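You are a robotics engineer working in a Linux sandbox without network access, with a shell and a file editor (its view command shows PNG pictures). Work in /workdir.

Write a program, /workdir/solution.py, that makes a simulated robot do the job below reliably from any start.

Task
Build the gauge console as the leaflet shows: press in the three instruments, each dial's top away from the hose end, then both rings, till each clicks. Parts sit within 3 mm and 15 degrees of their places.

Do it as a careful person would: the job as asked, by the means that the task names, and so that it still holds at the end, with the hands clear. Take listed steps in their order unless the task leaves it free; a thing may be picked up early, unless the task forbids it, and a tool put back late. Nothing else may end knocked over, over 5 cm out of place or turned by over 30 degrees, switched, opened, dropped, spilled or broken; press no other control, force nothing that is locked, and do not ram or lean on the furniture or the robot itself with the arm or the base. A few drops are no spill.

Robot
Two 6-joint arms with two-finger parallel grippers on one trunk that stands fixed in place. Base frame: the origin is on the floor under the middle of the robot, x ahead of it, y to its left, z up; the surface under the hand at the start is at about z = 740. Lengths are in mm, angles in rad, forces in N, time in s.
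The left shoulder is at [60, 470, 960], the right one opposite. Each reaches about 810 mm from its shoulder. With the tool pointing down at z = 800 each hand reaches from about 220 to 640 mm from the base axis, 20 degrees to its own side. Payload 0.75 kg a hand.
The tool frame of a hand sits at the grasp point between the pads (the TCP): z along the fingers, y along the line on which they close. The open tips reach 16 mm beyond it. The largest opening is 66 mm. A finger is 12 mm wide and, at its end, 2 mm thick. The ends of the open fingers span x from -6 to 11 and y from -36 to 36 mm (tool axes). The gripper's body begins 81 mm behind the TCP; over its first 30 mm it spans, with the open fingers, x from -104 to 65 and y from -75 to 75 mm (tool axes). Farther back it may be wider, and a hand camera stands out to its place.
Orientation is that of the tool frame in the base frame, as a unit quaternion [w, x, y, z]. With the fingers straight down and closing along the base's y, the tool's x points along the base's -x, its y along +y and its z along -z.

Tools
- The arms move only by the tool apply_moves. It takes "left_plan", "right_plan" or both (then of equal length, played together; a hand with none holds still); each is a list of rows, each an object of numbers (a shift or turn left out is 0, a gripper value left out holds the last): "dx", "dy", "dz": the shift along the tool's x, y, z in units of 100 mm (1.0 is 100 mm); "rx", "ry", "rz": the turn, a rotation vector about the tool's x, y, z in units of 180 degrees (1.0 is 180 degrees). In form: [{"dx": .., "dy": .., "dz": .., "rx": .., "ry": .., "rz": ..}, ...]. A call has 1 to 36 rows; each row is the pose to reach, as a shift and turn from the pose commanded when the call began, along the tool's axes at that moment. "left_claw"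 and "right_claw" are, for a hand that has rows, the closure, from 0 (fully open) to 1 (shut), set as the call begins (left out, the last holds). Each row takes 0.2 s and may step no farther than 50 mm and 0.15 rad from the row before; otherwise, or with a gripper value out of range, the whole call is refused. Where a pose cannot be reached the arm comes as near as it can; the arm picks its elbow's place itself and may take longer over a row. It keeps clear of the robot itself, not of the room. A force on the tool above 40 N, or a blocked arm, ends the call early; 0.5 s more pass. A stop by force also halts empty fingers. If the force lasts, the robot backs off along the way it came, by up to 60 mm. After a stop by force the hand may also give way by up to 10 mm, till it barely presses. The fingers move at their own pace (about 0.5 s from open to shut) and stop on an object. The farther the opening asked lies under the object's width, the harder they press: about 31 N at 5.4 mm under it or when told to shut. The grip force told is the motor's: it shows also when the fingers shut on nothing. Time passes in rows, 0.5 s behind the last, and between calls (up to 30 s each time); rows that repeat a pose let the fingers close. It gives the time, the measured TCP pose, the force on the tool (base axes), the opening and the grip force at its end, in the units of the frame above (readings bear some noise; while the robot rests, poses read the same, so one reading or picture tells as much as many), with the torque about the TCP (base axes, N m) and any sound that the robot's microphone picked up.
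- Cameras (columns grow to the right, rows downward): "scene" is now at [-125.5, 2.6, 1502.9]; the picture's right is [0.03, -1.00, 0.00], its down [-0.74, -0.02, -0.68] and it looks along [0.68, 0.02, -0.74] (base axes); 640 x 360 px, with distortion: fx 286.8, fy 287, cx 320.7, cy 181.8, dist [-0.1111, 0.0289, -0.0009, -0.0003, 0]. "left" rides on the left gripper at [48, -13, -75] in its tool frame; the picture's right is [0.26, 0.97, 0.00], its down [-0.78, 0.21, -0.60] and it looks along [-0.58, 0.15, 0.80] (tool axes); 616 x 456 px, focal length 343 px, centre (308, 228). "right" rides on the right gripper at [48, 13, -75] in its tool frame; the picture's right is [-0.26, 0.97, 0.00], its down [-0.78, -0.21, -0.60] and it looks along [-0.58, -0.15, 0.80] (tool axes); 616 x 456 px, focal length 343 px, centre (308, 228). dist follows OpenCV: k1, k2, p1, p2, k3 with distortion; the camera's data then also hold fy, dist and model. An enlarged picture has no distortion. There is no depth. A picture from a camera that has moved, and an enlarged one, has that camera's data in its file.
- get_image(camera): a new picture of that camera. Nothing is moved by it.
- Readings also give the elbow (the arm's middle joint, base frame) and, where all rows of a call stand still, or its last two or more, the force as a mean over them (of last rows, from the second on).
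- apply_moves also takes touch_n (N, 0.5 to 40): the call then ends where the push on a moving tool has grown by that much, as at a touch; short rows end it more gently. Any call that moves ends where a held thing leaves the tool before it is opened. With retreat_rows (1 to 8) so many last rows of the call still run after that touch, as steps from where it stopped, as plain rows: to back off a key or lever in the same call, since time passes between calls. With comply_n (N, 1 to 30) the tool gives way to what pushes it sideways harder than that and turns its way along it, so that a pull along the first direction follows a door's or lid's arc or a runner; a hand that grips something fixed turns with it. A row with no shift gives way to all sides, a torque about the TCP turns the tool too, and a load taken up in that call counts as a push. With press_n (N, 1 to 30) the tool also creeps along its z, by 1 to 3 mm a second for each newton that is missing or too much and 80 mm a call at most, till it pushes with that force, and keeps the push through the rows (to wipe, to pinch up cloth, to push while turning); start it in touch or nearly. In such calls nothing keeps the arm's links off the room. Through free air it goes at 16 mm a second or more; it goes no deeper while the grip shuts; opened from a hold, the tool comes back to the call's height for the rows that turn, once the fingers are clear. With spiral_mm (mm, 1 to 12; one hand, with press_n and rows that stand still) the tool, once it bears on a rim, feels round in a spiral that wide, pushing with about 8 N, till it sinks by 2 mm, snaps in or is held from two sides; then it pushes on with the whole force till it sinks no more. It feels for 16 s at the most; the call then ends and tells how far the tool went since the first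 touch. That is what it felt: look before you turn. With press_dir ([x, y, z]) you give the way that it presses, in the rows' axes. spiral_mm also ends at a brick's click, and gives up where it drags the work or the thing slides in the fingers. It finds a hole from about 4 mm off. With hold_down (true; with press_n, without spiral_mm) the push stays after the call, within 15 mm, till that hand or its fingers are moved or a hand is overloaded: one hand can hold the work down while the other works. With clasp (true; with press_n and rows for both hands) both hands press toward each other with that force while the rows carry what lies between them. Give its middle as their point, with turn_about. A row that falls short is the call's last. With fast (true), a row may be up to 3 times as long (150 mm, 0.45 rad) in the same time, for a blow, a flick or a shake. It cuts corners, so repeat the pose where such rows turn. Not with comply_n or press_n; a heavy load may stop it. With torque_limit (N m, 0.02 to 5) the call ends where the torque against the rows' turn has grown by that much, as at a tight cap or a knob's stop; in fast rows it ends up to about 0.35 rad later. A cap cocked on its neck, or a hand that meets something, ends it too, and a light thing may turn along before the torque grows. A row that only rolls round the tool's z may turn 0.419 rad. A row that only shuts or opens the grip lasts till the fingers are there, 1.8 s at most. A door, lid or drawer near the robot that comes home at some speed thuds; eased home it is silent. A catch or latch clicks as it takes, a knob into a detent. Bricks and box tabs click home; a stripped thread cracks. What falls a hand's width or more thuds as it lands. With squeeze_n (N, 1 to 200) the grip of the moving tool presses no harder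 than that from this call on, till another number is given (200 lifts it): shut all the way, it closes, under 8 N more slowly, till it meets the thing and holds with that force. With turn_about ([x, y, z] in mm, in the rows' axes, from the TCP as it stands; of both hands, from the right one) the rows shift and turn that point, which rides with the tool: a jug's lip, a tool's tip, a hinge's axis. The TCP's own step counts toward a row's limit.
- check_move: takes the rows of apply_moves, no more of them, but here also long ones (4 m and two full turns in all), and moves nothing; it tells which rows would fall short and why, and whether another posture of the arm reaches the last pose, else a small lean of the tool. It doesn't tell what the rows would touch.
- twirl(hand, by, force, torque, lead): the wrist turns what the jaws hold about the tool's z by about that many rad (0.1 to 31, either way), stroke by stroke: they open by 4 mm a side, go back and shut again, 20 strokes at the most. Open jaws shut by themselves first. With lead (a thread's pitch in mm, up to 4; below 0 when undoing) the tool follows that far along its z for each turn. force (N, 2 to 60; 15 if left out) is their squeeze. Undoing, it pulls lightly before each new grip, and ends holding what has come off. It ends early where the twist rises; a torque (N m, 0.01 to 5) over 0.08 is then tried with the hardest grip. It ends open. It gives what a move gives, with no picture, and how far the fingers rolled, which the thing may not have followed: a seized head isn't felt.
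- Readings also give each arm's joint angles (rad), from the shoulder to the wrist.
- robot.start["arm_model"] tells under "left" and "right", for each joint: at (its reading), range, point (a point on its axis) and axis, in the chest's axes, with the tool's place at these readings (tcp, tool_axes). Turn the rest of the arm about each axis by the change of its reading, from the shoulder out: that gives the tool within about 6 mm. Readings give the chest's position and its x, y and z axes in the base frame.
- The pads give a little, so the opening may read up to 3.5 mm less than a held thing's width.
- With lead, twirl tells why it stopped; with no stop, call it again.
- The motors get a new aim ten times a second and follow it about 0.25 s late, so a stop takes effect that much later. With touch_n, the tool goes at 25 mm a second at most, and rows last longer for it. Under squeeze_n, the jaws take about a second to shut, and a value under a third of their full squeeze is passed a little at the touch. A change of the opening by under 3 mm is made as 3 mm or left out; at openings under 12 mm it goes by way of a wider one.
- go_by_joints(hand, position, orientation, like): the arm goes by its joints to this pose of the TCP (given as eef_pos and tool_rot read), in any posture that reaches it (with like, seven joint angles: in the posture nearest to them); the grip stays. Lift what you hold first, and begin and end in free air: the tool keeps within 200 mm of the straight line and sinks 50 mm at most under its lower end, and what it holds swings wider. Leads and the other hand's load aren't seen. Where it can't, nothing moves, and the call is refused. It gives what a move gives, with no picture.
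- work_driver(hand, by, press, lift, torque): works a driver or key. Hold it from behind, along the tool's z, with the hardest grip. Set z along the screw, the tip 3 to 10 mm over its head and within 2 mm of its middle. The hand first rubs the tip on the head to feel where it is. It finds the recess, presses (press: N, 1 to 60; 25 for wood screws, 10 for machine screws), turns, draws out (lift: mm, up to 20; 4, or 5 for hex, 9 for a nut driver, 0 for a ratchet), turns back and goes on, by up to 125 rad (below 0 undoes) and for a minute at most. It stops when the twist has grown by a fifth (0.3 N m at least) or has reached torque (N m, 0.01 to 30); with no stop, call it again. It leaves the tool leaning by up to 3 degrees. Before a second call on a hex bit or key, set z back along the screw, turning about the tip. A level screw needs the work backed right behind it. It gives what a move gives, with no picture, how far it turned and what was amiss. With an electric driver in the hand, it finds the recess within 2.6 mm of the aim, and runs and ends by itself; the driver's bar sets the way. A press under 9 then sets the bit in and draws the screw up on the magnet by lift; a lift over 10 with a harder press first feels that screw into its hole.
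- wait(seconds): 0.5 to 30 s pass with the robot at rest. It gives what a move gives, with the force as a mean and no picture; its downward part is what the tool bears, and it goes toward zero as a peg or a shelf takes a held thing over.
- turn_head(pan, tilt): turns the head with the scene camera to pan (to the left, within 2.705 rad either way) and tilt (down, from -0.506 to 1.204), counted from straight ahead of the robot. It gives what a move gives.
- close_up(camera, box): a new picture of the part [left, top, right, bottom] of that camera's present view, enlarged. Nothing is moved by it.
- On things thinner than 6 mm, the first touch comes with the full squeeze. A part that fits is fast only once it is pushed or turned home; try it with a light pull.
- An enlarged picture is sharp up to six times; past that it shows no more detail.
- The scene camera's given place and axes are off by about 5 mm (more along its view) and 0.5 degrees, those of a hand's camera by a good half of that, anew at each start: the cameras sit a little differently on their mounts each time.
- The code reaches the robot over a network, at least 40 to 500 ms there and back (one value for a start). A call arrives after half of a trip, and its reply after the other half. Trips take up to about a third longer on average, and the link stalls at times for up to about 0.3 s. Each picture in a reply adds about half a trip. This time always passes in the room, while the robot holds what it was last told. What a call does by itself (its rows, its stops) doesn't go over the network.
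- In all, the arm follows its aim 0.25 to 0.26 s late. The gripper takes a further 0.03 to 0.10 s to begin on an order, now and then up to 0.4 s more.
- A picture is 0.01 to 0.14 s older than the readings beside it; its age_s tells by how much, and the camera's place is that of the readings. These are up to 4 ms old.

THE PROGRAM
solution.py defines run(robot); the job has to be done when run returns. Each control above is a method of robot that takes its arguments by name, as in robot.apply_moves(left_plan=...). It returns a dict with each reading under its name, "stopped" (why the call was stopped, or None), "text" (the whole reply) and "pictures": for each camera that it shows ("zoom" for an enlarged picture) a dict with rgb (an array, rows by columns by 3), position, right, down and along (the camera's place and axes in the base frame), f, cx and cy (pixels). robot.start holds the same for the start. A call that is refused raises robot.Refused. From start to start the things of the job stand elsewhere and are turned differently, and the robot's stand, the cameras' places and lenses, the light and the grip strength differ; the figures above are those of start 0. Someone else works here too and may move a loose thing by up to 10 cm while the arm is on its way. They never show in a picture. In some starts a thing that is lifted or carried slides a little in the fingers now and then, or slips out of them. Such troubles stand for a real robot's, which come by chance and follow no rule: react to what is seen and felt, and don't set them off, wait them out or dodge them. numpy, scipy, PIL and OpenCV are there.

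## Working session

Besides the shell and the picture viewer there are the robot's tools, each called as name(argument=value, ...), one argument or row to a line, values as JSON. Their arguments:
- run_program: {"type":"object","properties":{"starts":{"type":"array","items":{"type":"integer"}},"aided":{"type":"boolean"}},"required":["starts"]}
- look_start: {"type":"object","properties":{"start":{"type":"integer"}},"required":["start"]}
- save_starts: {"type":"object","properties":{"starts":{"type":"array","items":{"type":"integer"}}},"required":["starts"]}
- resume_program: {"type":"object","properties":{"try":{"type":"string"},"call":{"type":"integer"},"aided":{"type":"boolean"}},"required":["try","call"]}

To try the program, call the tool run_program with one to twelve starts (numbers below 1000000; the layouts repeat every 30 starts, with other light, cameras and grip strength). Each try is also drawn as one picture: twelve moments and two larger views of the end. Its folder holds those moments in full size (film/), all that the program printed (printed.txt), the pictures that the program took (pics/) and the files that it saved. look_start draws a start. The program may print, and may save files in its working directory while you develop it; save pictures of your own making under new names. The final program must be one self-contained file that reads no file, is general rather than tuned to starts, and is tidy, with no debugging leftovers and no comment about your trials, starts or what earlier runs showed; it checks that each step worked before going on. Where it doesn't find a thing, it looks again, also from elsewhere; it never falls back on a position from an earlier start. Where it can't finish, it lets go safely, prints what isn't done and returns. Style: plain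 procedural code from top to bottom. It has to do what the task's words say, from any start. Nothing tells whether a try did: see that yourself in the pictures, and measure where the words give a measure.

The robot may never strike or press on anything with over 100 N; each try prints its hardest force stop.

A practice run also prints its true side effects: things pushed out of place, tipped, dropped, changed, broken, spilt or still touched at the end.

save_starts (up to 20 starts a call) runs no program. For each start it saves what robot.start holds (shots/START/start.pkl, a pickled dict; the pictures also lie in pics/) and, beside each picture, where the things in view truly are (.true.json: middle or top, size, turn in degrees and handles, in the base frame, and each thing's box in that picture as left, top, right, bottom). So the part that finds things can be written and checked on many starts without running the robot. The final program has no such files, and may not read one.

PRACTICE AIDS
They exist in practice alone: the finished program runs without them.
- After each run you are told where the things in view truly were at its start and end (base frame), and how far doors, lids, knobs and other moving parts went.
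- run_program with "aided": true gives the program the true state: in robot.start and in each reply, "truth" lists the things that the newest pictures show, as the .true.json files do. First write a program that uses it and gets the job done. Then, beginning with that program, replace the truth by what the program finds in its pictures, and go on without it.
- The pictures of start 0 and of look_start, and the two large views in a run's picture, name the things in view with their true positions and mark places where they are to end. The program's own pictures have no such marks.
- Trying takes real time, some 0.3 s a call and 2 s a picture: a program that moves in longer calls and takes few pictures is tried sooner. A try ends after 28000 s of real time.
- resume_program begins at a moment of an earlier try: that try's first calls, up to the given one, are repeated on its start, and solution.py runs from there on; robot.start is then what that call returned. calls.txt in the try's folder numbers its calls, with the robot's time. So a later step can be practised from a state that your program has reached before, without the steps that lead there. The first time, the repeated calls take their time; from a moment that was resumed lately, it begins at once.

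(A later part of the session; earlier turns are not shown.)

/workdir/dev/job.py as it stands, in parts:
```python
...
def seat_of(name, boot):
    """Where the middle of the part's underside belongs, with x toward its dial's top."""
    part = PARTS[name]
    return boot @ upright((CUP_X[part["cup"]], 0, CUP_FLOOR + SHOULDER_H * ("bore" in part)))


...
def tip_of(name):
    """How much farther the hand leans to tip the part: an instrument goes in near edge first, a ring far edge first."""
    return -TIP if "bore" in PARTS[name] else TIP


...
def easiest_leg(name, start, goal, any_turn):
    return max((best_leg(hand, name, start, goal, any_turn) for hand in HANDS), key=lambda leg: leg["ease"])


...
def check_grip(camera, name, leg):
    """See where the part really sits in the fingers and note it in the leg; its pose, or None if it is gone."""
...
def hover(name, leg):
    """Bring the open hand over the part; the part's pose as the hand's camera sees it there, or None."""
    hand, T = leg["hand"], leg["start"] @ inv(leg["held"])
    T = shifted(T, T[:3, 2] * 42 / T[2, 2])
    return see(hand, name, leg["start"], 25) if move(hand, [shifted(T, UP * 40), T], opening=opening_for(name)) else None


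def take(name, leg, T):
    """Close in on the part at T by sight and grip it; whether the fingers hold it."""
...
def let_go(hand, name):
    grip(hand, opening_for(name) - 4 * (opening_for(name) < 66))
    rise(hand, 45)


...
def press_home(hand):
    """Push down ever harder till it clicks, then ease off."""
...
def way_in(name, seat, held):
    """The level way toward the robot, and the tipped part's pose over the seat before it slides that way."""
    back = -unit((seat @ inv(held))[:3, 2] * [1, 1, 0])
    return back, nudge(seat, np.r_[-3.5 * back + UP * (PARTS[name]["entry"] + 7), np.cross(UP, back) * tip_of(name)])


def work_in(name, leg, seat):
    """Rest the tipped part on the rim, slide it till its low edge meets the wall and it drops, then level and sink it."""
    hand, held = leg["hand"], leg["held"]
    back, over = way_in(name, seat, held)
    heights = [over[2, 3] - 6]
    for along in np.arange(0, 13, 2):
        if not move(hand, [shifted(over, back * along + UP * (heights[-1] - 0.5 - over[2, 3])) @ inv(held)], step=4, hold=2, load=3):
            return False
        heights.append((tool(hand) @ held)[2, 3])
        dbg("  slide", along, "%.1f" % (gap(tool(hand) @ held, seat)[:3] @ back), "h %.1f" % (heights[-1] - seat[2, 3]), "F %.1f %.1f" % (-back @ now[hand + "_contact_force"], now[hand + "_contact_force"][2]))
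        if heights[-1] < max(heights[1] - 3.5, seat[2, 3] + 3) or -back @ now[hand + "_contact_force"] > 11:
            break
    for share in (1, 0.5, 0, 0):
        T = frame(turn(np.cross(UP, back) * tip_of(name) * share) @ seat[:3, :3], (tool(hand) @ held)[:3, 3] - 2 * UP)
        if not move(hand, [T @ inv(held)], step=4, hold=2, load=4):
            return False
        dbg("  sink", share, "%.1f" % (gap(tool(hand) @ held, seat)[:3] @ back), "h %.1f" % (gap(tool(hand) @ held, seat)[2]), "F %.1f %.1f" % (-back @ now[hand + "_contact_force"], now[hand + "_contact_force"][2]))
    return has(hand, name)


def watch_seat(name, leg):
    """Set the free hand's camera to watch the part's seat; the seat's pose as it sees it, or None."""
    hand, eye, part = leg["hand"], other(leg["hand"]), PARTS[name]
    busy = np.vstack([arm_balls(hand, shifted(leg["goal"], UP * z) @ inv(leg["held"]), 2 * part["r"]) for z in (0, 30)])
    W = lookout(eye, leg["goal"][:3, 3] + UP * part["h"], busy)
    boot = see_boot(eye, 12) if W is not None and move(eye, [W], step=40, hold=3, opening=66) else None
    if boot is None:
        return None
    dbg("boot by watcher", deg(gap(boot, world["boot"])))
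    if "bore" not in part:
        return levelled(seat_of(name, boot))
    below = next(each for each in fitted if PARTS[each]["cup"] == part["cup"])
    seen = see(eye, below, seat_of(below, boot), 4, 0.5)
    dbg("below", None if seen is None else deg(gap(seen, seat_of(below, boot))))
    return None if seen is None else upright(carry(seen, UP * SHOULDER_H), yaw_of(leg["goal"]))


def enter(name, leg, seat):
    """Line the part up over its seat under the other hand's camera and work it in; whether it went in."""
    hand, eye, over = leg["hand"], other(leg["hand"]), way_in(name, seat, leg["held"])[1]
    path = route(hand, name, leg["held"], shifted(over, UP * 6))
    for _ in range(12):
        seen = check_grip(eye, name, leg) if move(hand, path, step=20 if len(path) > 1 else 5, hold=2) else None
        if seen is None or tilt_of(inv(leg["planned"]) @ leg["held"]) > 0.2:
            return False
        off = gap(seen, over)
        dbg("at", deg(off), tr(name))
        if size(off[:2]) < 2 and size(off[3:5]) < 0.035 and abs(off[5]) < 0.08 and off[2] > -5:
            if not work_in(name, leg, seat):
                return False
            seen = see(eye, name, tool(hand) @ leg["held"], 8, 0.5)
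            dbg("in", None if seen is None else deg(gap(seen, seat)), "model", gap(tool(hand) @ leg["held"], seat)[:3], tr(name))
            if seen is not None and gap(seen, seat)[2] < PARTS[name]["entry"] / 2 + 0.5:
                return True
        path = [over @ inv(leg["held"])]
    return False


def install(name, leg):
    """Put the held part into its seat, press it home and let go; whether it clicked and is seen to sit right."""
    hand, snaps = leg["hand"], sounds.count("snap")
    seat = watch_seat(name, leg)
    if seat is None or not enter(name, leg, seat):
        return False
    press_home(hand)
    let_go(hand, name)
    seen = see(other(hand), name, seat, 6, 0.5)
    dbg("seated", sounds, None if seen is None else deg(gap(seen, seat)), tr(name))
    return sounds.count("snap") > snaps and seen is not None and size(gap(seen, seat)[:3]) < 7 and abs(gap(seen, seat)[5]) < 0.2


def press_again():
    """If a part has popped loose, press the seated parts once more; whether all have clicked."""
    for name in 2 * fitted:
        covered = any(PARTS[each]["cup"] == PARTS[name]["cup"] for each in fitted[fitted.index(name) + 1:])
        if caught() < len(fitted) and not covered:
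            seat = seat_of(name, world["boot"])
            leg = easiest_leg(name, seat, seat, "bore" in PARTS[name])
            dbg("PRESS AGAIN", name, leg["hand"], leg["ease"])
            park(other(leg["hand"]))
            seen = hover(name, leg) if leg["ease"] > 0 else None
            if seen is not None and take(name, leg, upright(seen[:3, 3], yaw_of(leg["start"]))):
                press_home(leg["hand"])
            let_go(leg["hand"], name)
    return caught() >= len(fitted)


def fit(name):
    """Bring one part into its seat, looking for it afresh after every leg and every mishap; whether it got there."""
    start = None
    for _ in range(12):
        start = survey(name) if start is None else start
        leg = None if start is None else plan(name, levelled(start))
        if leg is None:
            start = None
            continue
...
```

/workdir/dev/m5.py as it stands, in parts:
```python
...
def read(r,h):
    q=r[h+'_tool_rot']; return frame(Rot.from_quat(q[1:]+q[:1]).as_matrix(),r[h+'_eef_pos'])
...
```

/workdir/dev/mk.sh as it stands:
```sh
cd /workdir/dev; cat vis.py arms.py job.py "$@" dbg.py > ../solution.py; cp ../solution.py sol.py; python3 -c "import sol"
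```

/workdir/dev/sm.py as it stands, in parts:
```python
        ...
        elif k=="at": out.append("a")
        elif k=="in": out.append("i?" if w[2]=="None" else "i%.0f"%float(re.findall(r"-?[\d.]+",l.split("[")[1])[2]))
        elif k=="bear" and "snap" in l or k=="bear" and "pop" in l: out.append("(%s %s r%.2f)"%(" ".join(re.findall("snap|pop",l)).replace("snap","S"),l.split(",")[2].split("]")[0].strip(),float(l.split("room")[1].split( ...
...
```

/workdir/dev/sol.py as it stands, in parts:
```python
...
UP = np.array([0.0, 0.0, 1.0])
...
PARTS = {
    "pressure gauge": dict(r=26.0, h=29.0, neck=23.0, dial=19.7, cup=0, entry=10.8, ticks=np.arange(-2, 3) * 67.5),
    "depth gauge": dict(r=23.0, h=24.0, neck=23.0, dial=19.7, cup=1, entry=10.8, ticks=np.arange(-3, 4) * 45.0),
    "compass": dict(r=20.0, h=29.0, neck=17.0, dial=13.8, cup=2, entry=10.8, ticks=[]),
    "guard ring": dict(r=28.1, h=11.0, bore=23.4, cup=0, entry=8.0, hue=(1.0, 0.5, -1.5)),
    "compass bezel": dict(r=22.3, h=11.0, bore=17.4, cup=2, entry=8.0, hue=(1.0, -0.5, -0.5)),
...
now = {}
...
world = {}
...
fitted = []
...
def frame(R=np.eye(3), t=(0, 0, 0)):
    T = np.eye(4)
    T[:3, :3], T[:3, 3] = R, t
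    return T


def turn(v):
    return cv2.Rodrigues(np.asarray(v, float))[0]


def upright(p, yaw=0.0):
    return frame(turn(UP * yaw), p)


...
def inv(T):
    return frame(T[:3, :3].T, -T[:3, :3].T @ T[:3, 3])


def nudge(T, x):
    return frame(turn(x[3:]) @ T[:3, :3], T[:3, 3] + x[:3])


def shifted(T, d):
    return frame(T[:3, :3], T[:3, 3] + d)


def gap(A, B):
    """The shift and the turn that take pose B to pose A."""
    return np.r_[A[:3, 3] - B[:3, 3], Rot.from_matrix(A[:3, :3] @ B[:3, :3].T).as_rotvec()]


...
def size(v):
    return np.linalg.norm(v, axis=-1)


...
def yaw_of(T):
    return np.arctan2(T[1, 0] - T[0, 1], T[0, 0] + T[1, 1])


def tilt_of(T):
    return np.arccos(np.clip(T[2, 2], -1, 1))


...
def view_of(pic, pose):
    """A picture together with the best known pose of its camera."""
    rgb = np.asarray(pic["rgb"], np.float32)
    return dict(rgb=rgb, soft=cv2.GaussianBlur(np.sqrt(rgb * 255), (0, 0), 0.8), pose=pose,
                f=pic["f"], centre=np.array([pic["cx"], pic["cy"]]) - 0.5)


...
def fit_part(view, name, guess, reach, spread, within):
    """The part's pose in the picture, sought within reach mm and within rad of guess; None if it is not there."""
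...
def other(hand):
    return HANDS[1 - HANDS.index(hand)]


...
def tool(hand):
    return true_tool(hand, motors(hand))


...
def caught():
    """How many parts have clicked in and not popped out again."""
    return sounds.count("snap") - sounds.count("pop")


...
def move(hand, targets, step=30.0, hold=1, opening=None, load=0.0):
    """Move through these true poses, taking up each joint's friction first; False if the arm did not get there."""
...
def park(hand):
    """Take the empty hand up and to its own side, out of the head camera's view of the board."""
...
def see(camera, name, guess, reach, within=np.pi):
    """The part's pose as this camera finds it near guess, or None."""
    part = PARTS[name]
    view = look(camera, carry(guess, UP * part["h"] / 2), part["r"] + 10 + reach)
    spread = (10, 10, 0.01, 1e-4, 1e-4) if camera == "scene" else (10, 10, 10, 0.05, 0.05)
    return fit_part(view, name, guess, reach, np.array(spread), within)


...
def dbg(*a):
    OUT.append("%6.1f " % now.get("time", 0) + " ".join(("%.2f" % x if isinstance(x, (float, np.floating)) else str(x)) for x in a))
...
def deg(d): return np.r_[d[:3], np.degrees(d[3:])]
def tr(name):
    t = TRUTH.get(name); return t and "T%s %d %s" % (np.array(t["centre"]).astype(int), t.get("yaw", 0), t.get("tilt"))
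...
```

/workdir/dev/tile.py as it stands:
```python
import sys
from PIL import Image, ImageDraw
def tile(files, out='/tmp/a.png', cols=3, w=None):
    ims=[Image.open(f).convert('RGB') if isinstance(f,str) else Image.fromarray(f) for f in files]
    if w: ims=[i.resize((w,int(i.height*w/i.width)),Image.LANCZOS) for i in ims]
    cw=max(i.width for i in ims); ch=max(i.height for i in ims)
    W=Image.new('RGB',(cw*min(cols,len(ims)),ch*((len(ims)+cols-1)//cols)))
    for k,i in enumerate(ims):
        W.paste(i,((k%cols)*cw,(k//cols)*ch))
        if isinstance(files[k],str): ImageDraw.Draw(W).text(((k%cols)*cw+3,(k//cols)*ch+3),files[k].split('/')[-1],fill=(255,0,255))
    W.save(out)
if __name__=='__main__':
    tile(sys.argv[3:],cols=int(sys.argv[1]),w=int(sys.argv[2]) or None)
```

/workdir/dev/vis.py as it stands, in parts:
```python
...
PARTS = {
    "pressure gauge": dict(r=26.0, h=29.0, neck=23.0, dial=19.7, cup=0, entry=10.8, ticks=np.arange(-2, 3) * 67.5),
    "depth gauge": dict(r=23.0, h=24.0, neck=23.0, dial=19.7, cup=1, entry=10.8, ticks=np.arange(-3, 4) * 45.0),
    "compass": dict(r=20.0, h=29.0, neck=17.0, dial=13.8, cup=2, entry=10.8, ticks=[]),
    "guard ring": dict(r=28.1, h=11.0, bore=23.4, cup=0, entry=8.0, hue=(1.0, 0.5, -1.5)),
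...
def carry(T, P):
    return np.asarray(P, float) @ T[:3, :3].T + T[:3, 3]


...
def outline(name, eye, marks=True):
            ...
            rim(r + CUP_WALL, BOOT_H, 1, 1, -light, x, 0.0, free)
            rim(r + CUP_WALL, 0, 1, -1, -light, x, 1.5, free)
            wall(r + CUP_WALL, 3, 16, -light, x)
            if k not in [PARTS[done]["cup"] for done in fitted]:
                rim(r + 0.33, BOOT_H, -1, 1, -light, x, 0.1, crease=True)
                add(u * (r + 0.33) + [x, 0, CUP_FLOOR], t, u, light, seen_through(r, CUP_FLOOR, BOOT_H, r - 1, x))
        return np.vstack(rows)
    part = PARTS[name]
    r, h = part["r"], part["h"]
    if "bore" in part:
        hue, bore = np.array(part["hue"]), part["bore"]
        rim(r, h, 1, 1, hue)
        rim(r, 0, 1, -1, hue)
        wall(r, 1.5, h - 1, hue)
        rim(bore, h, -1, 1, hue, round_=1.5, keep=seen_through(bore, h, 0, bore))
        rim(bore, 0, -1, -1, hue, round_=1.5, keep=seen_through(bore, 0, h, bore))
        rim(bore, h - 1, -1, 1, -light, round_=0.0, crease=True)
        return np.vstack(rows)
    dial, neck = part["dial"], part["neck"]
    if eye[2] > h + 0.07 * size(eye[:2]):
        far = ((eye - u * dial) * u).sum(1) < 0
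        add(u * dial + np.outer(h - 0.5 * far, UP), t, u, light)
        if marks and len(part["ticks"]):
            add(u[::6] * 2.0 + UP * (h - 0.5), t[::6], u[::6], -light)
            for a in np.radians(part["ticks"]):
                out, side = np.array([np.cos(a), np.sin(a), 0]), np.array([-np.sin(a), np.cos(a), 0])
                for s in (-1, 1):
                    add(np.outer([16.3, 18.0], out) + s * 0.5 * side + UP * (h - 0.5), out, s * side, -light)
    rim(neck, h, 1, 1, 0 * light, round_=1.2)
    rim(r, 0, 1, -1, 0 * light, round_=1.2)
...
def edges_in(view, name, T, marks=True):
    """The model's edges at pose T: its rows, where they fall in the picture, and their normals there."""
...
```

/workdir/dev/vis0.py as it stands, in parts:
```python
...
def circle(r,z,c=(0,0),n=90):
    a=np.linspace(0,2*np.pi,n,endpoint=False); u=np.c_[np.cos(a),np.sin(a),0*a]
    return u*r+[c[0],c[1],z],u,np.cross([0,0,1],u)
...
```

View /tmp/a.png

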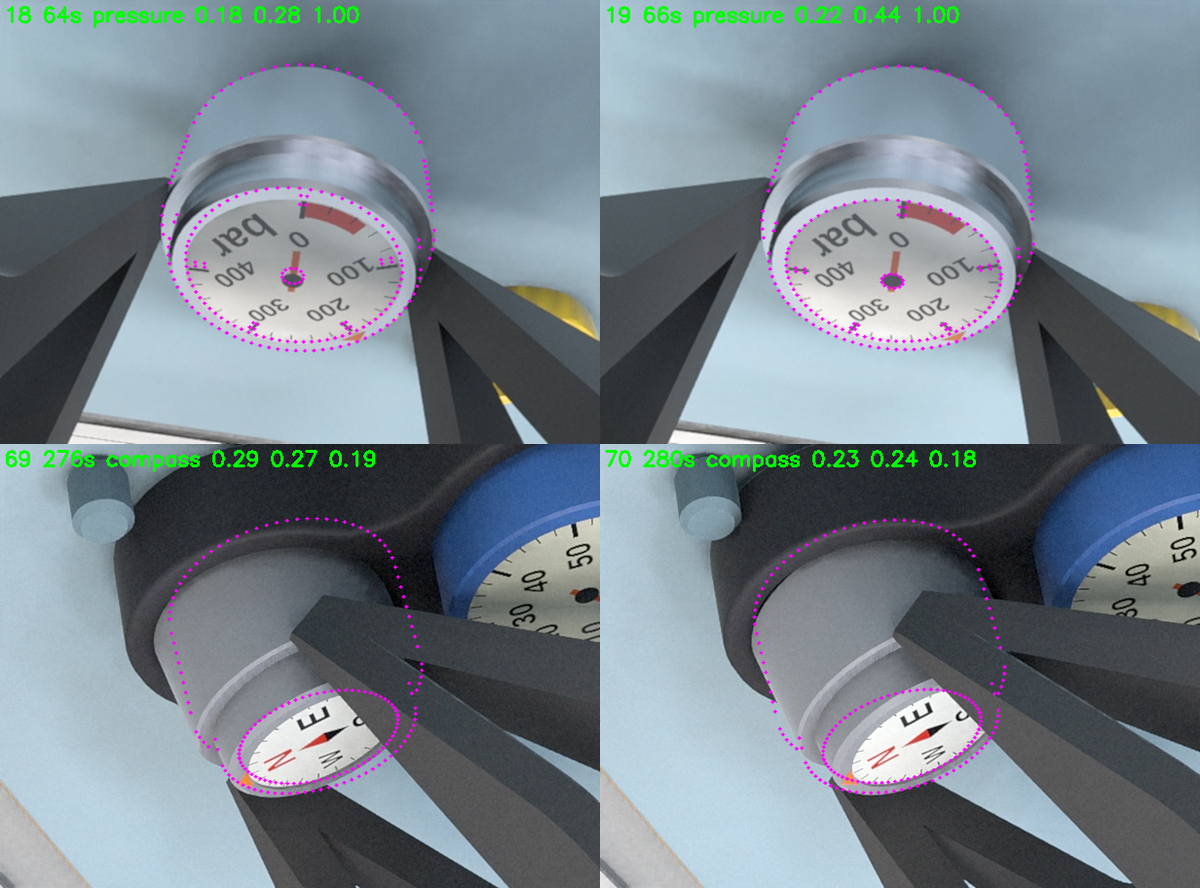

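```bash
cd /workdir/dev; cat > ed.py <<'EOF'
def sub(f, a, b):
    s=open(f).read(); assert s.count(a)==1, (f, a, s.count(a)); open(f,'w').write(s.replace(a,b))
def between(f, a, b, new):
    s=open(f).read(); i=s.index(a); j=s.index(b, i+1) if b else len(s); open(f,'w').write(s[:i]+new+s[j:])
EOF
python3 - <<'EOF'
from ed import *
between('job.py','def work_in(','def watch_seat(','''def sink(leg, R):
    """Turn the held part to the axes R while it goes down a little under a light load."""
    hand = leg["hand"]
    return move(hand, [frame(R, (tool(hand) @ leg["held"])[:3, 3] - 2.5 * UP) @ inv(leg["held"])], step=4, hold=2, load=3.5)


def work_in(name, leg, seat):
    """Dab the tipped part along the rim till its low edge meets the wall and it drops, then level and sink it."""
    hand, held = leg["hand"], leg["held"]
    back, over = way_in(name, seat, held)
    heights = [over[2, 3] - 4]
    for along in np.arange(0, 11, 2):
        path = [shifted(over, back * along + UP * (heights[-1] - depth - over[2, 3])) @ inv(held) for depth in (0.5, 3.5)]
        if not move(hand, path, step=4, hold=2, load=3):
            return False
        heights.append((tool(hand) @ held)[2, 3])
        dbg("  slide", along, "%.1f" % (gap(tool(hand) @ held, seat)[:3] @ back), "h %.1f" % (heights[-1] - seat[2, 3]), "F %.1f %.1f" % (-back @ now[hand + "_contact_force"], now[hand + "_contact_force"][2]))
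        if heights[-1] < max(heights[1] - 2.5, seat[2, 3] + PARTS[name]["entry"] - 6.5):
            break
    for share in (0.6, 0.2, 0):
        if not sink(leg, turn(np.cross(UP, back) * tip_of(name) * share) @ seat[:3, :3]):
            return False
        dbg("  sink", share, "%.1f" % (gap(tool(hand) @ held, seat)[:3] @ back), "h %.1f" % (gap(tool(hand) @ held, seat)[2]), "F %.1f %.1f" % (-back @ now[hand + "_contact_force"], now[hand + "_contact_force"][2]))
    return True


''')
between('job.py','            if not work_in(name, leg, seat):','        path = [over @','''            seen = check_grip(eye, name, leg) if work_in(name, leg, seat) else None
            if seen is None:
                return False
            dbg("in", deg(gap(seen, seat)), tr(name))
            if gap(seen, seat)[2] < PARTS[name]["entry"] / 2 + 0.5:
                return tilt_of(seen) < 0.035 or sink(leg, seat[:3, :3])
''')
between('job.py','def install(','def fit(','''def install(name, leg):
    """Put the held part into its seat, press it and let go; whether it is then seen to sit right."""
    seat = watch_seat(name, leg)
    if seat is None or not enter(name, leg, seat):
        return False
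    press_home(leg["hand"])
    let_go(leg["hand"], name)
    seen = see(other(leg["hand"]), name, seat, 10, 0.5)
    dbg("seated", sounds, None if seen is None else deg(gap(seen, seat)), tr(name))
    return seen is not None and size(gap(seen, seat)[:2]) < 10 and gap(seen, seat)[2] < 4 and size(gap(seen, seat)[3:]) < 0.2


def press_again():
    """If the last part has not clicked, or one has popped loose, grip and press afresh; whether all have clicked."""
    for name in 3 * (fitted if "pop" in sounds else fitted[-1:]):
        covered = any(PARTS[each]["cup"] == PARTS[name]["cup"] for each in fitted[fitted.index(name) + 1:])
        if caught() < len(fitted) and not covered:
            seat = seat_of(name, world["boot"])
            leg = easiest_leg(name, seat, seat, "bore" in PARTS[name])
            dbg("PRESS AGAIN", name, leg["hand"], leg["ease"])
            park(other(leg["hand"]))
            seen = hover(name, leg) if leg["ease"] > 0 else None
            if seen is not None and take(name, leg, upright(seen[:3, 3], yaw_of(leg["start"]))):
                press_home(leg["hand"])
            let_go(leg["hand"], name)
    return caught() >= len(fitted)


''')
sub('sm.py','''        elif k=="in":''','''        elif k=="slide": out.append("-")
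        elif k=="in":''')
EOF
cat > bench.py <<'EOF'
"""bench.py GLOB [name] : refit logged views from disturbed guesses"""
import sys,glob,pickle,collections,time,numpy as np,sol
from sol import *
sol.dbg_draw=lambda v,n,T,l: last.__setitem__(0,l); last=[0]
rng=np.random.default_rng(0); S=collections.defaultdict(list); t0=time.time()
for f in sorted(glob.glob('../runs/%s*/log.pkl'%sys.argv[1])):
    for i,x in enumerate(pickle.load(open(f,'rb'))['drawn']):
        if x['name'] not in PARTS or (len(sys.argv)>2 and sys.argv[2] not in x['name']): continue
        w=x['label'].split(); sh=max(float(w[-3]),float(w[-2])); d=size(x['T'][:3,3]-x['pose'][:3,3])
        if sh<0.4 or d>500: continue
        v=view_of(dict(rgb=x['rgb'],f=x['f'],cx=x['centre'][0]+.5,cy=x['centre'][1]+.5),x['pose'])
        g=nudge(x['T'],rng.normal(size=6)*[1.5,1.5,1.5,.015,.015,.01]); near=d<150
        T=fit_part(v,x['name'],g,8,np.array((10,10,10,.05,.05)),0 if near else .5); w=last[0].split()
        e=np.full(6,99.) if T is None else gap(T,x['T'])
        S[x['name'],near].append((size(e[:3]),np.degrees(size(e[3:5])),max(float(w[-3]),float(w[-2])),f[8:-8],i))
for k,v in S.items():
    a=np.array([r[:3] for r in v]); bad=[(r[3],r[4],round(r[0],1),r[2]) for r in v if r[0]>2 or r[1]>3]
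    print(k,len(v),'pos50 %.2f share5 %.2f share50 %.2f'%(np.median(a[:,0]),np.percentile(a[:,2],5),np.median(a[:,2])),'bad',len(bad),[(b[0][4:],b[1],float(b[2]),b[3]) for b in bad[:4]])
print('%.0fs'%(time.time()-t0))
EOF
sh mk.sh; python3 bench.py '01[89]'
```

```text
('pressure gauge', np.False_) 119 pos50 0.09 share5 0.44 share50 0.54 bad 3 [('start3', 22, 2.2, 0.45), ('start12', 23, 2.4, 0.41), ('start13', 15, 0.3, 0.5)]
('pressure gauge', np.True_) 50 pos50 0.05 share5 0.40 share50 0.54 bad 3 [('start3', 18, 171.5, 0.21), ('start10', 16, 0.5, 0.47), ('start10', 23, 0.3, 0.42)]
('depth gauge', np.False_) 75 pos50 0.09 share5 0.42 share50 0.55 bad 0 []
('depth gauge', np.True_) 73 pos50 0.03 share5 0.63 share50 0.68 bad 0 []
('compass', np.False_) 87 pos50 0.05 share5 0.55 share50 0.70 bad 2 [('start6', 55, 2.2, 0.55), ('start8', 61, 1.7, 0.76)]
('compass', np.True_) 97 pos50 0.03 share5 0.62 share50 0.72 bad 0 []
('guard ring', np.False_) 54 pos50 0.20 share5 0.47 share50 0.61 bad 1 [('start8', 94, 3.6, 0.5)]
('guard ring', np.True_) 247 pos50 0.05 share5 0.55 share50 0.69 bad 0 []
('compass bezel', np.False_) 43 pos50 0.08 share5 0.55 share50 0.69 bad 0 []
('compass bezel', np.True_) 63 pos50 0.03 share5 0.77 share50 0.86 bad 0 []
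69s
```

```bash
cd /workdir/dev; python3 - <<'EOF'
from ed import *
sub('vis.py','''cup=0, entry=10.8, ticks''','''cup=0, entry=10.8, hue=(1.1, 0.1, -0.9), ticks''')
sub('vis.py','''cup=1, entry=10.8, ticks''','''cup=1, entry=10.8, hue=(1.0, 1.0, 0.0), ticks''')
sub('vis.py','''cup=2, entry=10.8, ticks''','''cup=2, entry=10.8, hue=(1.0, 1.0, 1.0), ticks''')
sub('vis.py','''    r, h = part["r"], part["h"]
    if "bore" in part:
        hue, bore = np.array(part["hue"]), part["bore"]
''','''    r, h, hue = part["r"], part["h"], np.array(part["hue"])
    if "bore" in part:
        bore = part["bore"]
''')
sub('vis.py','''np.outer(h - 0.5 * far, UP), t, u, light)''','''np.outer(h - 0.5 * far, UP), t, u, hue)''')
EOF
sh mk.sh; python3 bench.py '01[89]' gauge
```

```text
('pressure gauge', np.False_) 119 pos50 0.15 share5 0.44 share50 0.51 bad 7 [('start10', 29, 3.2, 0.53), ('start10', 30, 2.9, 0.49), ('start6', 21, 2.4, 0.48), ('start8', 22, 2.6, 0.47)]
('pressure gauge', np.True_) 50 pos50 0.11 share5 0.54 share50 0.68 bad 0 []
('depth gauge', np.False_) 75 pos50 0.07 share5 0.42 share50 0.55 bad 0 []
('depth gauge', np.True_) 73 pos50 0.03 share5 0.61 share50 0.69 bad 0 []
28s
```

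```bash
cd /workdir/dev; for h in "0.0, 0.0, 0.0" "1.3, 0.3, -0.7"; do sed -i "s/cup=0, entry=10.8, hue=([^)]*)/cup=0, entry=10.8, hue=($h)/" vis.py; sh mk.sh; echo $h; python3 bench.py '01[89]' pressure; done
```

```text
0.0, 0.0, 0.0
('pressure gauge', np.False_) 119 pos50 0.10 share5 0.43 share50 0.52 bad 10 [('start10', 29, 3.4, 0.54), ('start10', 30, 3.1, 0.5), ('start3', 24, 2.1, 0.43), ('start8', 21, 3.2, 0.47)]
('pressure gauge', np.True_) 50 pos50 0.13 share5 0.50 share50 0.64 bad 2 [('start8', 16, 0.6, 0.42), ('start8', 18, 0.4, 0.42)]
16s
1.3, 0.3, -0.7
('pressure gauge', np.False_) 119 pos50 0.17 share5 0.43 share50 0.52 bad 9 [('start10', 29, 3.4, 0.54), ('start10', 30, 3.0, 0.5), ('start8', 21, 3.1, 0.44), ('start8', 22, 3.0, 0.46)]
('pressure gauge', np.True_) 50 pos50 0.19 share5 0.33 share50 0.62 bad 7 [('start3', 18, 5.9, 0.38), ('start8', 17, 0.5, 0.45), ('start8', 18, 171.5, 0.23), ('start12', 18, 171.5, 0.25)]
15s
```

```bash
cd /workdir/dev; sed -i "s/cup=0, entry=10.8, hue=([^)]*)/cup=0, entry=10.8, hue=(1.1, 0.1, -0.9)/" vis.py; sh mk.sh; cat > cmp.py <<'EOF'
import sys,glob,pickle,numpy as np,sol,cv2
from sol import *
from tile import tile
sol.dbg_draw=lambda *a:None
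ims=[]
for a in sys.argv[1:]:
    r,i=a.split(':'); x=pickle.load(open(glob.glob('../runs/%s/log.pkl'%r)[0],'rb'))['drawn'][int(i)]
    v=view_of(dict(rgb=x['rgb'],f=x['f'],cx=x['centre'][0]+.5,cy=x['centre'][1]+.5),x['pose'])
    T=fit_part(v,x['name'],x['T'],8,np.array((10,10,10,.05,.05)),.5); print(a,deg(gap(T,x['T'])),carry(T,UP*14.5),x['truth'][x['name']]['centre'])
    for uv in (x['uv'],edges_in(v,x['name'],T)[1]):
        im=(255*(x['rgb']/255.)**.7).astype(np.uint8); c=uv.mean(0).astype(int); im=cv2.resize(cv2.getRectSubPix(im,(330,300),(float(c[0]),float(c[1]))),None,fx=2,fy=2,interpolation=cv2.INTER_CUBIC)
        for q in (uv-c+[164.5,149.5])*2+.5: cv2.circle(im,(int(q[0]*16),int(q[1]*16)),18,(255,0,255),-1,cv2.LINE_AA,4)
        ims.append(im)
tile(ims,cols=2,w=600)
EOF
python3 cmp.py 019_start10:29 019_start8:22
```

```text
019_start10:29 [-4.55 -0.75  4.03 -0.02  1.06  0.03] [609.52 126.88 769.53] [622.0, 130.0, 765.0]Traceback (most recent call last):
  File "/workdir/dev/cmp.py", line 9, in <module>
    T=fit_part(v,x['name'],x['T'],8,np.array((10,10,10,.05,.05)),.5); print(a,deg(gap(T,x['T'])),carry(T,UP*14.5),x['truth'][x['name']]['centre'])
  File "/workdir/dev/sol.py", line 326, in fit_part
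    marked, plain = dial_top(view, name, T, within) if "dial" in PARTS[name] and within else (T, 1.0)
                                                                 ~~~~~^^^^^^
KeyError: 'boot'
```

View /tmp/a.png

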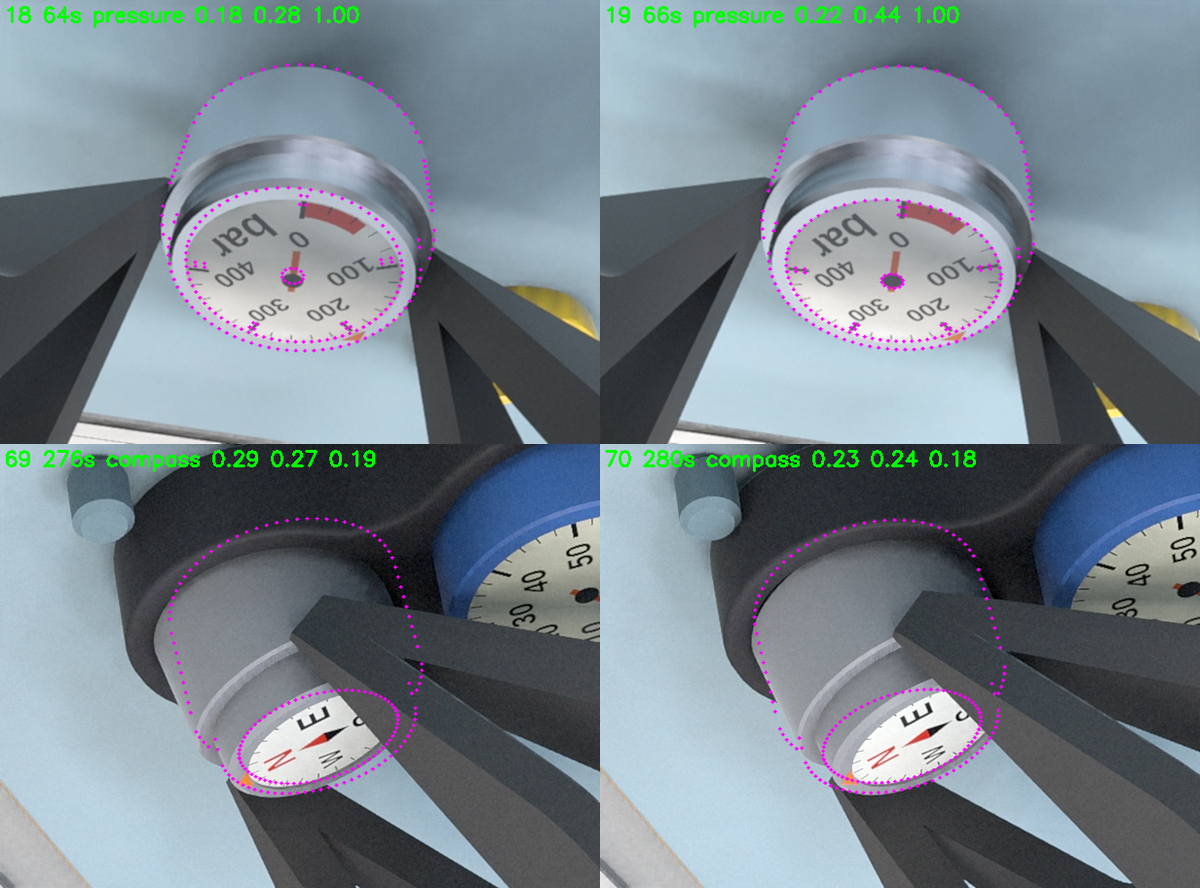

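```bash
cd /workdir/dev; python3 cmp.py 019_start10:29 018_start10:29
```

```text
019_start10:29 [-4.55 -0.75  4.03 -0.02  1.06  0.03] [609.52 126.88 769.53] [622.0, 130.0, 765.0]
018_start10:29 [ 0.66  1.36 -2.52 -0.81  0.12  0.95] [517.55  17.58 796.31] [524.0, 19.0, 798.0]
```

View /tmp/a.png

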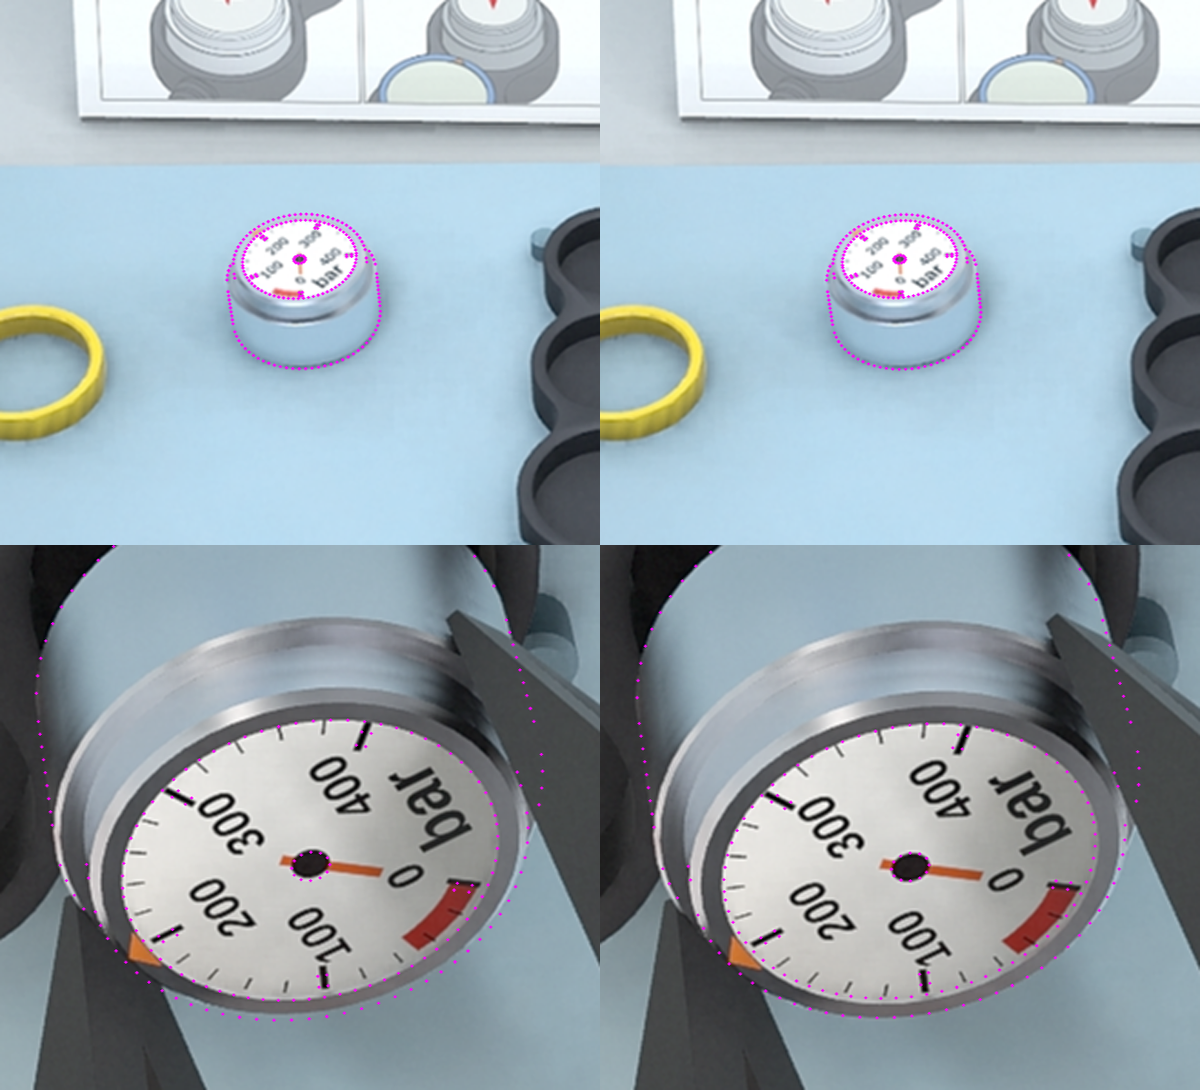

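run_program(
  starts=[8,13,14,15],
  aided=true,
)

```text
start 8: the program ran to its end; ended at 442 s after 287 calls; force stops 0; side effects: none; picture: runs/020_start8/film.png
truly, at the start (base frame, mm): pressure gauge capsule middle [530.0, 145.0, 765.0], turned -40.0 degrees; depth gauge capsule middle [510.0, -100.0, 763.0], turned -155.0 degrees; compass capsule middle [565.0, -175.0, 765.0], turned -60.0 degrees; gauge guard ring middle [590.0, 225.0, 756.0], turned 90.0 degrees; compass bezel middle [610.0, -95.0, 756.0], turned 90.0 degrees; yellow hose middle [502.0, -759.0, 744.0]; green hose middle [502.0, -641.0, 744.0]; console boot middle [560.0, 20.0, 760.0], turned -90.0 degrees; console job board middle [565.0, 20.0, 750.0], turned -90.0 degrees; black hose middle [502.0, -877.0, 744.0]; red hose middle [502.0, -523.0, 744.0]; yellow hose plug middle [607.0, -727.0, 747.0], turned -90.0 degrees; green hose plug middle [607.0, -673.0, 747.0], turned -90.0 degrees; yellow hose plug middle [607.0, -791.0, 747.0], turned -90.0 degrees; green hose plug middle [607.0, -609.0, 747.0], turned -90.0 degrees; black hose plug middle [607.0, -845.0, 747.0], turned -90.0 degrees
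truly, at the end (base frame, mm): pressure gauge capsule middle [527.0, 23.0, 772.0], turned -91.0 degrees; depth gauge capsule middle [585.0, 22.0, 769.0], turned -92.0 degrees; compass capsule middle [637.0, 20.0, 772.0], turned -92.0 degrees; gauge guard ring middle [527.0, 23.0, 785.0], turned 69.0 degrees; compass bezel middle [637.0, 20.0, 784.0], turned 73.0 degrees; blue hose middle [502.0, -405.0, 744.0]; red hose middle [502.0, -523.0, 744.0]; blue hose plug middle [607.0, -373.0, 747.0], turned -90.0 degrees; red hose plug middle [607.0, -555.0, 747.0], turned -90.0 degrees; green hose middle [502.0, -641.0, 744.0]; green hose plug middle [607.0, -609.0, 747.0], turned -90.0 degrees; console boot middle [562.0, 22.0, 760.0], turned -91.0 degrees; console job board middle [565.0, 20.0, 750.0], turned -90.0 degrees; green hose plug middle [607.0, -673.0, 747.0], turned -90.0 degrees
The console is built.

start 13: the program ran to its end; ended at 421 s after 240 calls; force stops 0; side effects: none; picture: runs/020_start13/film.png
truly, at the start (base frame, mm): pressure gauge capsule middle [530.0, 145.0, 765.0], turned -40.0 degrees; depth gauge capsule middle [510.0, -100.0, 763.0], turned -155.0 degrees; compass capsule middle [565.0, -175.0, 765.0], turned -60.0 degrees; gauge guard ring middle [590.0, 225.0, 756.0], turned 90.0 degrees; compass bezel middle [610.0, -95.0, 756.0], turned 90.0 degrees; yellow hose middle [502.0, -759.0, 744.0]; green hose middle [502.0, -641.0, 744.0]; black hose middle [502.0, -877.0, 744.0]; red hose middle [502.0, -523.0, 744.0]; yellow hose plug middle [607.0, -727.0, 747.0], turned -90.0 degrees; green hose plug middle [607.0, -673.0, 747.0], turned -90.0 degrees; yellow hose plug middle [607.0, -791.0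, 747.0], turned -90.0 degrees; green hose plug middle [607.0, -609.0, 747.0], turned -90.0 degrees; console boot middle [560.0, 20.0, 760.0], turned -90.0 degrees; black hose plug middle [607.0, -845.0, 747.0], turned -90.0 degrees; console job board middle [565.0, 20.0, 750.0], turned -90.0 degrees
truly, at the end (base frame, mm): pressure gauge capsule middle [527.0, 18.0, 772.0], turned -90.0 degrees; depth gauge capsule middle [585.0, 19.0, 769.0], turned -89.0 degrees; compass capsule middle [637.0, 20.0, 773.0], turned -90.0 degrees; gauge guard ring middle [590.0, 225.0, 756.0], turned 90.0 degrees; compass bezel middle [610.0, -95.0, 756.0], turned 90.0 degrees; blue hose middle [502.0, -405.0, 744.0]; red hose middle [502.0, -523.0, 744.0]; blue hose plug middle [607.0, -373.0, 747.0], turned -90.0 degrees; blue hose plug middle [607.0, -437.0, 747.0], turned -90.0 degrees; red hose plug middle [607.0, -491.0, 747.0], turned -90.0 degrees; red hose plug middle [607.0, -555.0, 747.0], turned -90.0 degrees; green hose middle [502.0, -641.0, 744.0]; green hose plug middle [607.0, -609.0, 747.0], turned -90.0 degrees; console boot middle [563.0, 19.0, 760.0], turned -89.0 degrees; console job board middle [565.0, 20.0, 750.0], turned -90.0 degrees
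Not done: guard ring, compass bezel

start 14: the program ran to its end; ended at 477 s after 293 calls; force stops 0; side effects: none; picture: runs/020_start14/film.png
truly, at the start (base frame, mm): pressure gauge capsule middle [530.0, 145.0, 765.0], turned -40.0 degrees; depth gauge capsule middle [510.0, -100.0, 763.0], turned -155.0 degrees; compass capsule middle [565.0, -175.0, 765.0], turned -60.0 degrees; gauge guard ring middle [590.0, 225.0, 756.0], turned 90.0 degrees; compass bezel middle [610.0, -95.0, 756.0], turned 90.0 degrees; yellow hose middle [502.0, -759.0, 744.0]; green hose middle [503.0, -641.0, 744.0]; black hose middle [503.0, -877.0, 744.0]; console boot middle [560.0, 20.0, 760.0], turned -90.0 degrees; red hose middle [502.0, -523.0, 744.0]; console job board middle [565.0, 20.0, 750.0], turned -90.0 degrees; yellow hose plug middle [608.0, -727.0, 747.0], turned -90.0 degrees; green hose plug middle [608.0, -673.0, 747.0], turned -90.0 degrees; yellow hose plug middle [608.0, -791.0, 747.0], turned -90.0 degrees; green hose plug middle [608.0, -609.0, 747.0], turned -90.0 degrees; black hose plug middle [608.0, -845.0, 747.0], turned -90.0 degrees
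truly, at the end (base frame, mm): pressure gauge capsule middle [526.0, 21.0, 772.0], turned -92.0 degrees; depth gauge capsule middle [584.0, 20.0, 769.0], turned -91.0 degrees; compass capsule middle [636.0, 19.0, 772.0], turned -90.0 degrees; gauge guard ring middle [526.0, 21.0, 785.0], turned 70.0 degrees; compass bezel middle [636.0, 19.0, 784.0], turned 84.0 degrees; blue hose middle [502.0, -405.0, 744.0]; red hose middle [502.0, -523.0, 744.0]; blue hose plug middle [608.0, -373.0, 747.0], turned -90.0 degrees; blue hose plug middle [608.0, -437.0, 747.0], turned -90.0 degrees; red hose plug middle [608.0, -491.0, 747.0], turned -90.0 degrees; red hose plug middle [608.0, -555.0, 747.0], turned -90.0 degrees; green hose middle [503.0, -641.0, 744.0]; green hose plug middle [608.0, -609.0, 747.0], turned -90.0 degrees; console boot middle [561.0, 20.0, 760.0], turned -91.0 degrees; console job board middle [565.0, 20.0, 750.0], turned -90.0 degrees; green hose plug middle [608.0, -673.0, 747.0], turned -90.0 degrees
The console is built.

start 15: the program ran to its end; ended at 436 s after 272 calls; force stops 0; side effects: none; picture: runs/020_start15/film.png
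truly, at the start (base frame, mm): pressure gauge capsule middle [530.0, 145.0, 765.0], turned -40.0 degrees; depth gauge capsule middle [510.0, -100.0, 763.0], turned -155.0 degrees; compass capsule middle [565.0, -175.0, 765.0], turned -60.0 degrees; gauge guard ring middle [590.0, 225.0, 756.0], turned 90.0 degrees; compass bezel middle [610.0, -95.0, 756.0], turned 90.0 degrees; console boot middle [560.0, 20.0, 760.0], turned -90.0 degrees; console job board middle [565.0, 20.0, 750.0], turned -90.0 degrees; blue hose middle [502.0, -405.0, 744.0]; blue hose plug middle [607.0, -373.0, 747.0], turned -90.0 degrees
truly, at the end (base frame, mm): pressure gauge capsule middle [525.0, 20.0, 772.0], turned -90.0 degrees; depth gauge capsule middle [583.0, 20.0, 769.0], turned -90.0 degrees; compass capsule middle [635.0, 20.0, 772.0], turned -90.0 degrees; gauge guard ring middle [525.0, 20.0, 785.0], turned 70.0 degrees; compass bezel middle [635.0, 20.0, 784.0], turned 94.0 degrees; blue hose middle [502.0, -405.0, 744.0]; red hose middle [502.0, -523.0, 744.0]; blue hose plug middle [607.0, -373.0, 747.0], turned -90.0 degrees; blue hose plug middle [607.0, -437.0, 747.0], turned -90.0 degrees; red hose plug middle [607.0, -555.0, 747.0], turned -90.0 degrees; green hose middle [502.0, -641.0, 744.0]; green hose plug middle [607.0, -609.0, 747.0], turned -90.0 degrees; console boot middle [560.0, 20.0, 760.0], turned -90.0 degrees; console job board middle [565.0, 20.0, 750.0], turned -90.0 degrees
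The console is built.
```

```bash
cd /workdir/dev; python3 sm.py 020; for s in 8 13; do grep -E "PLAN.*home|slide|sink| in " ../runs/020_start$s/dbg.txt | awk '{ if($2=="PLAN") printf "\n%s: ",$3; else if($2=="in") printf "%s", substr($0,8); else printf "%s%s(%s h%s F%s,%s) ",substr($2,1,2),$3,$4,$6,$8,$9}' | tr -s ' '; done
```

```text
8  | Pl@52 h..gaa-i1(S 22.4 r0.17) | Dr@100 h..gaaa---i9aaaa--i10aaaaa---i1(S 18.9 r0.04) | Crs@201 h..g | Cl@229 h...gaa--i-1(S 23.4 r0.04) | Gl@286 h..gaa----i0(S 22.7 r0.20) | Brs@349 h..g | Bl@377 h..gaa----i2(S 24.5 r0.08) | t=441.7 cpu 31.42
13  | Pl@62 h? | Pl@72 h..gaaa---i0(S 27.5 r0.08) | Dr@138 h..gaa--i2(S 22.8 r0.01) | Crs@199 h..g | Cl@232 h...gaa---i0 | AGAIN ....g | AGAIN ...g | AGAIN ...g | t=421.3 cpu 26.92
14  | Pl@55 h? | Pl@63 h..gaaaa--i1(S 26.4 r0.09) | Drs@122 h..g | Dl@152 h..gaaa---i1(S 24.7 r0.08) | Crs@212 h...g | Cl@245 h...ga---i-1(S 20.9 r0.02) | Gl@307 h..gaaaa----i1(S 22.4 r0.14) | Brs@380 h..g | Bl@408 h..gaaa----i0(S 21.1 r0.03) | t=476.8 cpu 37.21
15  | Pl@54 h..g<  stopped in row 1 (left hand): the held thing left the tool; the comm> | Pl@74 h..gaa-i1(S 23.4 r0.10) | Dr@124 h..gaa----i1(S 18.1 r0.05) | Crs@186 h..g | Cl@215 h..gaaaa---i-0(S 28.3 r0.02) | Gl@280 h..gaa---i2(S 18.8 r0.17) | Brs@342 h..g | Bl@371 h...gaa--i3(S 20.1 r0.08) | t=435.7 cpu 31.23

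pressure: sl0(1.7 h1.8 F-0.1,1.3) si0.60(0.8 h0.1 F-3.3,5.6) si0.20(0.8 h-0.2 F-6.8,6.6) si0(0.9 h-0.5 F-9.5,8.4) in [-0.8 0.19 0.9 -0.48 0.07 -0.58] T[524 20 773] -91 1
depth: sl0(-3.5 h9.7 F-5.7,4.3) sl2(-3.5 h9.1 F-6.4,6.8) sl4(-0.5 h5.8 F-7.9,6.4) si0.60(-0.7 h6.4 F-9.2,8.1) si0.20(-0.6 h7.0 F-12.2,9.6) si0(-0.9 h8.1 F-10.8,9.3) in [ 2.56 0.65 9.34 0.3 -0.26 0.07] T[584 21 779] -91 0sl0(-4.2 h10.0 F0.1,1.7) sl2(-2.8 h7.5 F-11.0,6.6) si0.60(-3.1 h8.1 F-16.0,10.9) si0.20(-3.2 h9.0 F-13.2,8.9) si0(-3.1 h9.2 F-10.6,7.8) in [ 4.38 2.54 10.5 0.31 -0.38 -0.08] T[586 23 780] -91 1sl0(-2.8 h6.3 F-7.8,3.5) sl2(-2.4 h5.1 F-17.3,10.8) sl4(-1.7 h2.1 F-4.6,2.1) si0.60(-1.2 h-0.9 F-5.7,3.8) si0.20(-1.2 h-1.3 F-9.4,6.8) si0(-1.4 h-1.4 F-11.9,8.1) in [ 2.73 1.84 0.58 0.21 0.16 -0.27] T[584 22 770] -91 0
compass: sl0(-3.4 h9.6 F-2.2,2.7) sl2(-0.1 h1.8 F-3.1,0.8) si0.60(0.3 h-0.5 F-7.1,6.2) si0.20(0.2 h-1.1 F-8.6,7.1) si0(0.2 h-1.0 F-6.4,5.5) in [ 0.77 0.21 -0.55 -0.17 0.17 -0.14] T[637 20 773] -92 0
guard: sl0(-2.0 h3.3 F-4.3,2.5) sl2(-1.9 h3.1 F-1.8,10.2) sl4(-0.5 h2.6 F-2.4,7.7) sl6(2.1 h-0.3 F1.4,9.7) si0.60(2.1 h-0.0 F5.1,3.6) si0.20(1.8 h0.1 F6.7,3.3) si0(1.5 h-0.1 F2.5,4.5) in [-0.15 1.33 0.25 -0.13 -0.18 0.15] T[527 22 786] 69 0
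compass: sl0(-3.0 h5.4 F-8.5,4.4) sl2(-1.8 h3.6 F-7.9,7.4) sl4(-1.5 h2.9 F-1.7,7.5) sl6(1.2 h1.3 F-7.5,6.2) si0.60(1.0 h1.2 F7.4,0.6) si0.20(0.6 h0.9 F7.1,1.5) si0(0.4 h0.9 F3.5,2.0) in [ 0.72 -0.27 1.81 -0.42 -0.04 0.05] T[637 20 785] 77 0
pressure: 
pressure: sl0(-0.0 h7.0 F-5.5,5.0) sl2(0.3 h4.9 F-9.3,8.9) sl4(0.7 h3.0 F-7.7,8.3) si0.60(0.7 h2.2 F-6.0,8.3) si0.20(-0.3 h0.1 F-0.7,5.7) si0(-0.8 h-0.6 F-4.7,8.4) in [ 0.76 -1.89 0.42 -0.41 0.19 0.27] T[526 18 773] -90 0
depth: sl0(-3.3 h10.0 F-5.9,3.7) sl2(-0.5 h1.2 F-5.4,1.9) si0.60(-0.9 h0.6 F-6.6,5.4) si0.20(-0.9 h0.0 F-7.3,7.0) si0(-0.9 h-0.4 F-11.2,8.2) in [0.99 2.21 1.96 0.22 0.18 0.48] T[585 19 770] -89 0
compass: sl0(-4.0 h9.3 F-5.1,3.3) sl2(-2.9 h9.5 F-3.5,4.1) sl4(1.5 h3.8 F-3.3,2.4) si0.60(1.9 h1.0 F-2.2,3.5) si0.20(2.0 h-0.9 F-5.8,4.8) si0(1.5 h-0.7 F-5.7,5.4) in [ 0.29 0.97 0.09 -0.45 -0.45 -0.19] T[636 20 773] -90 1
```

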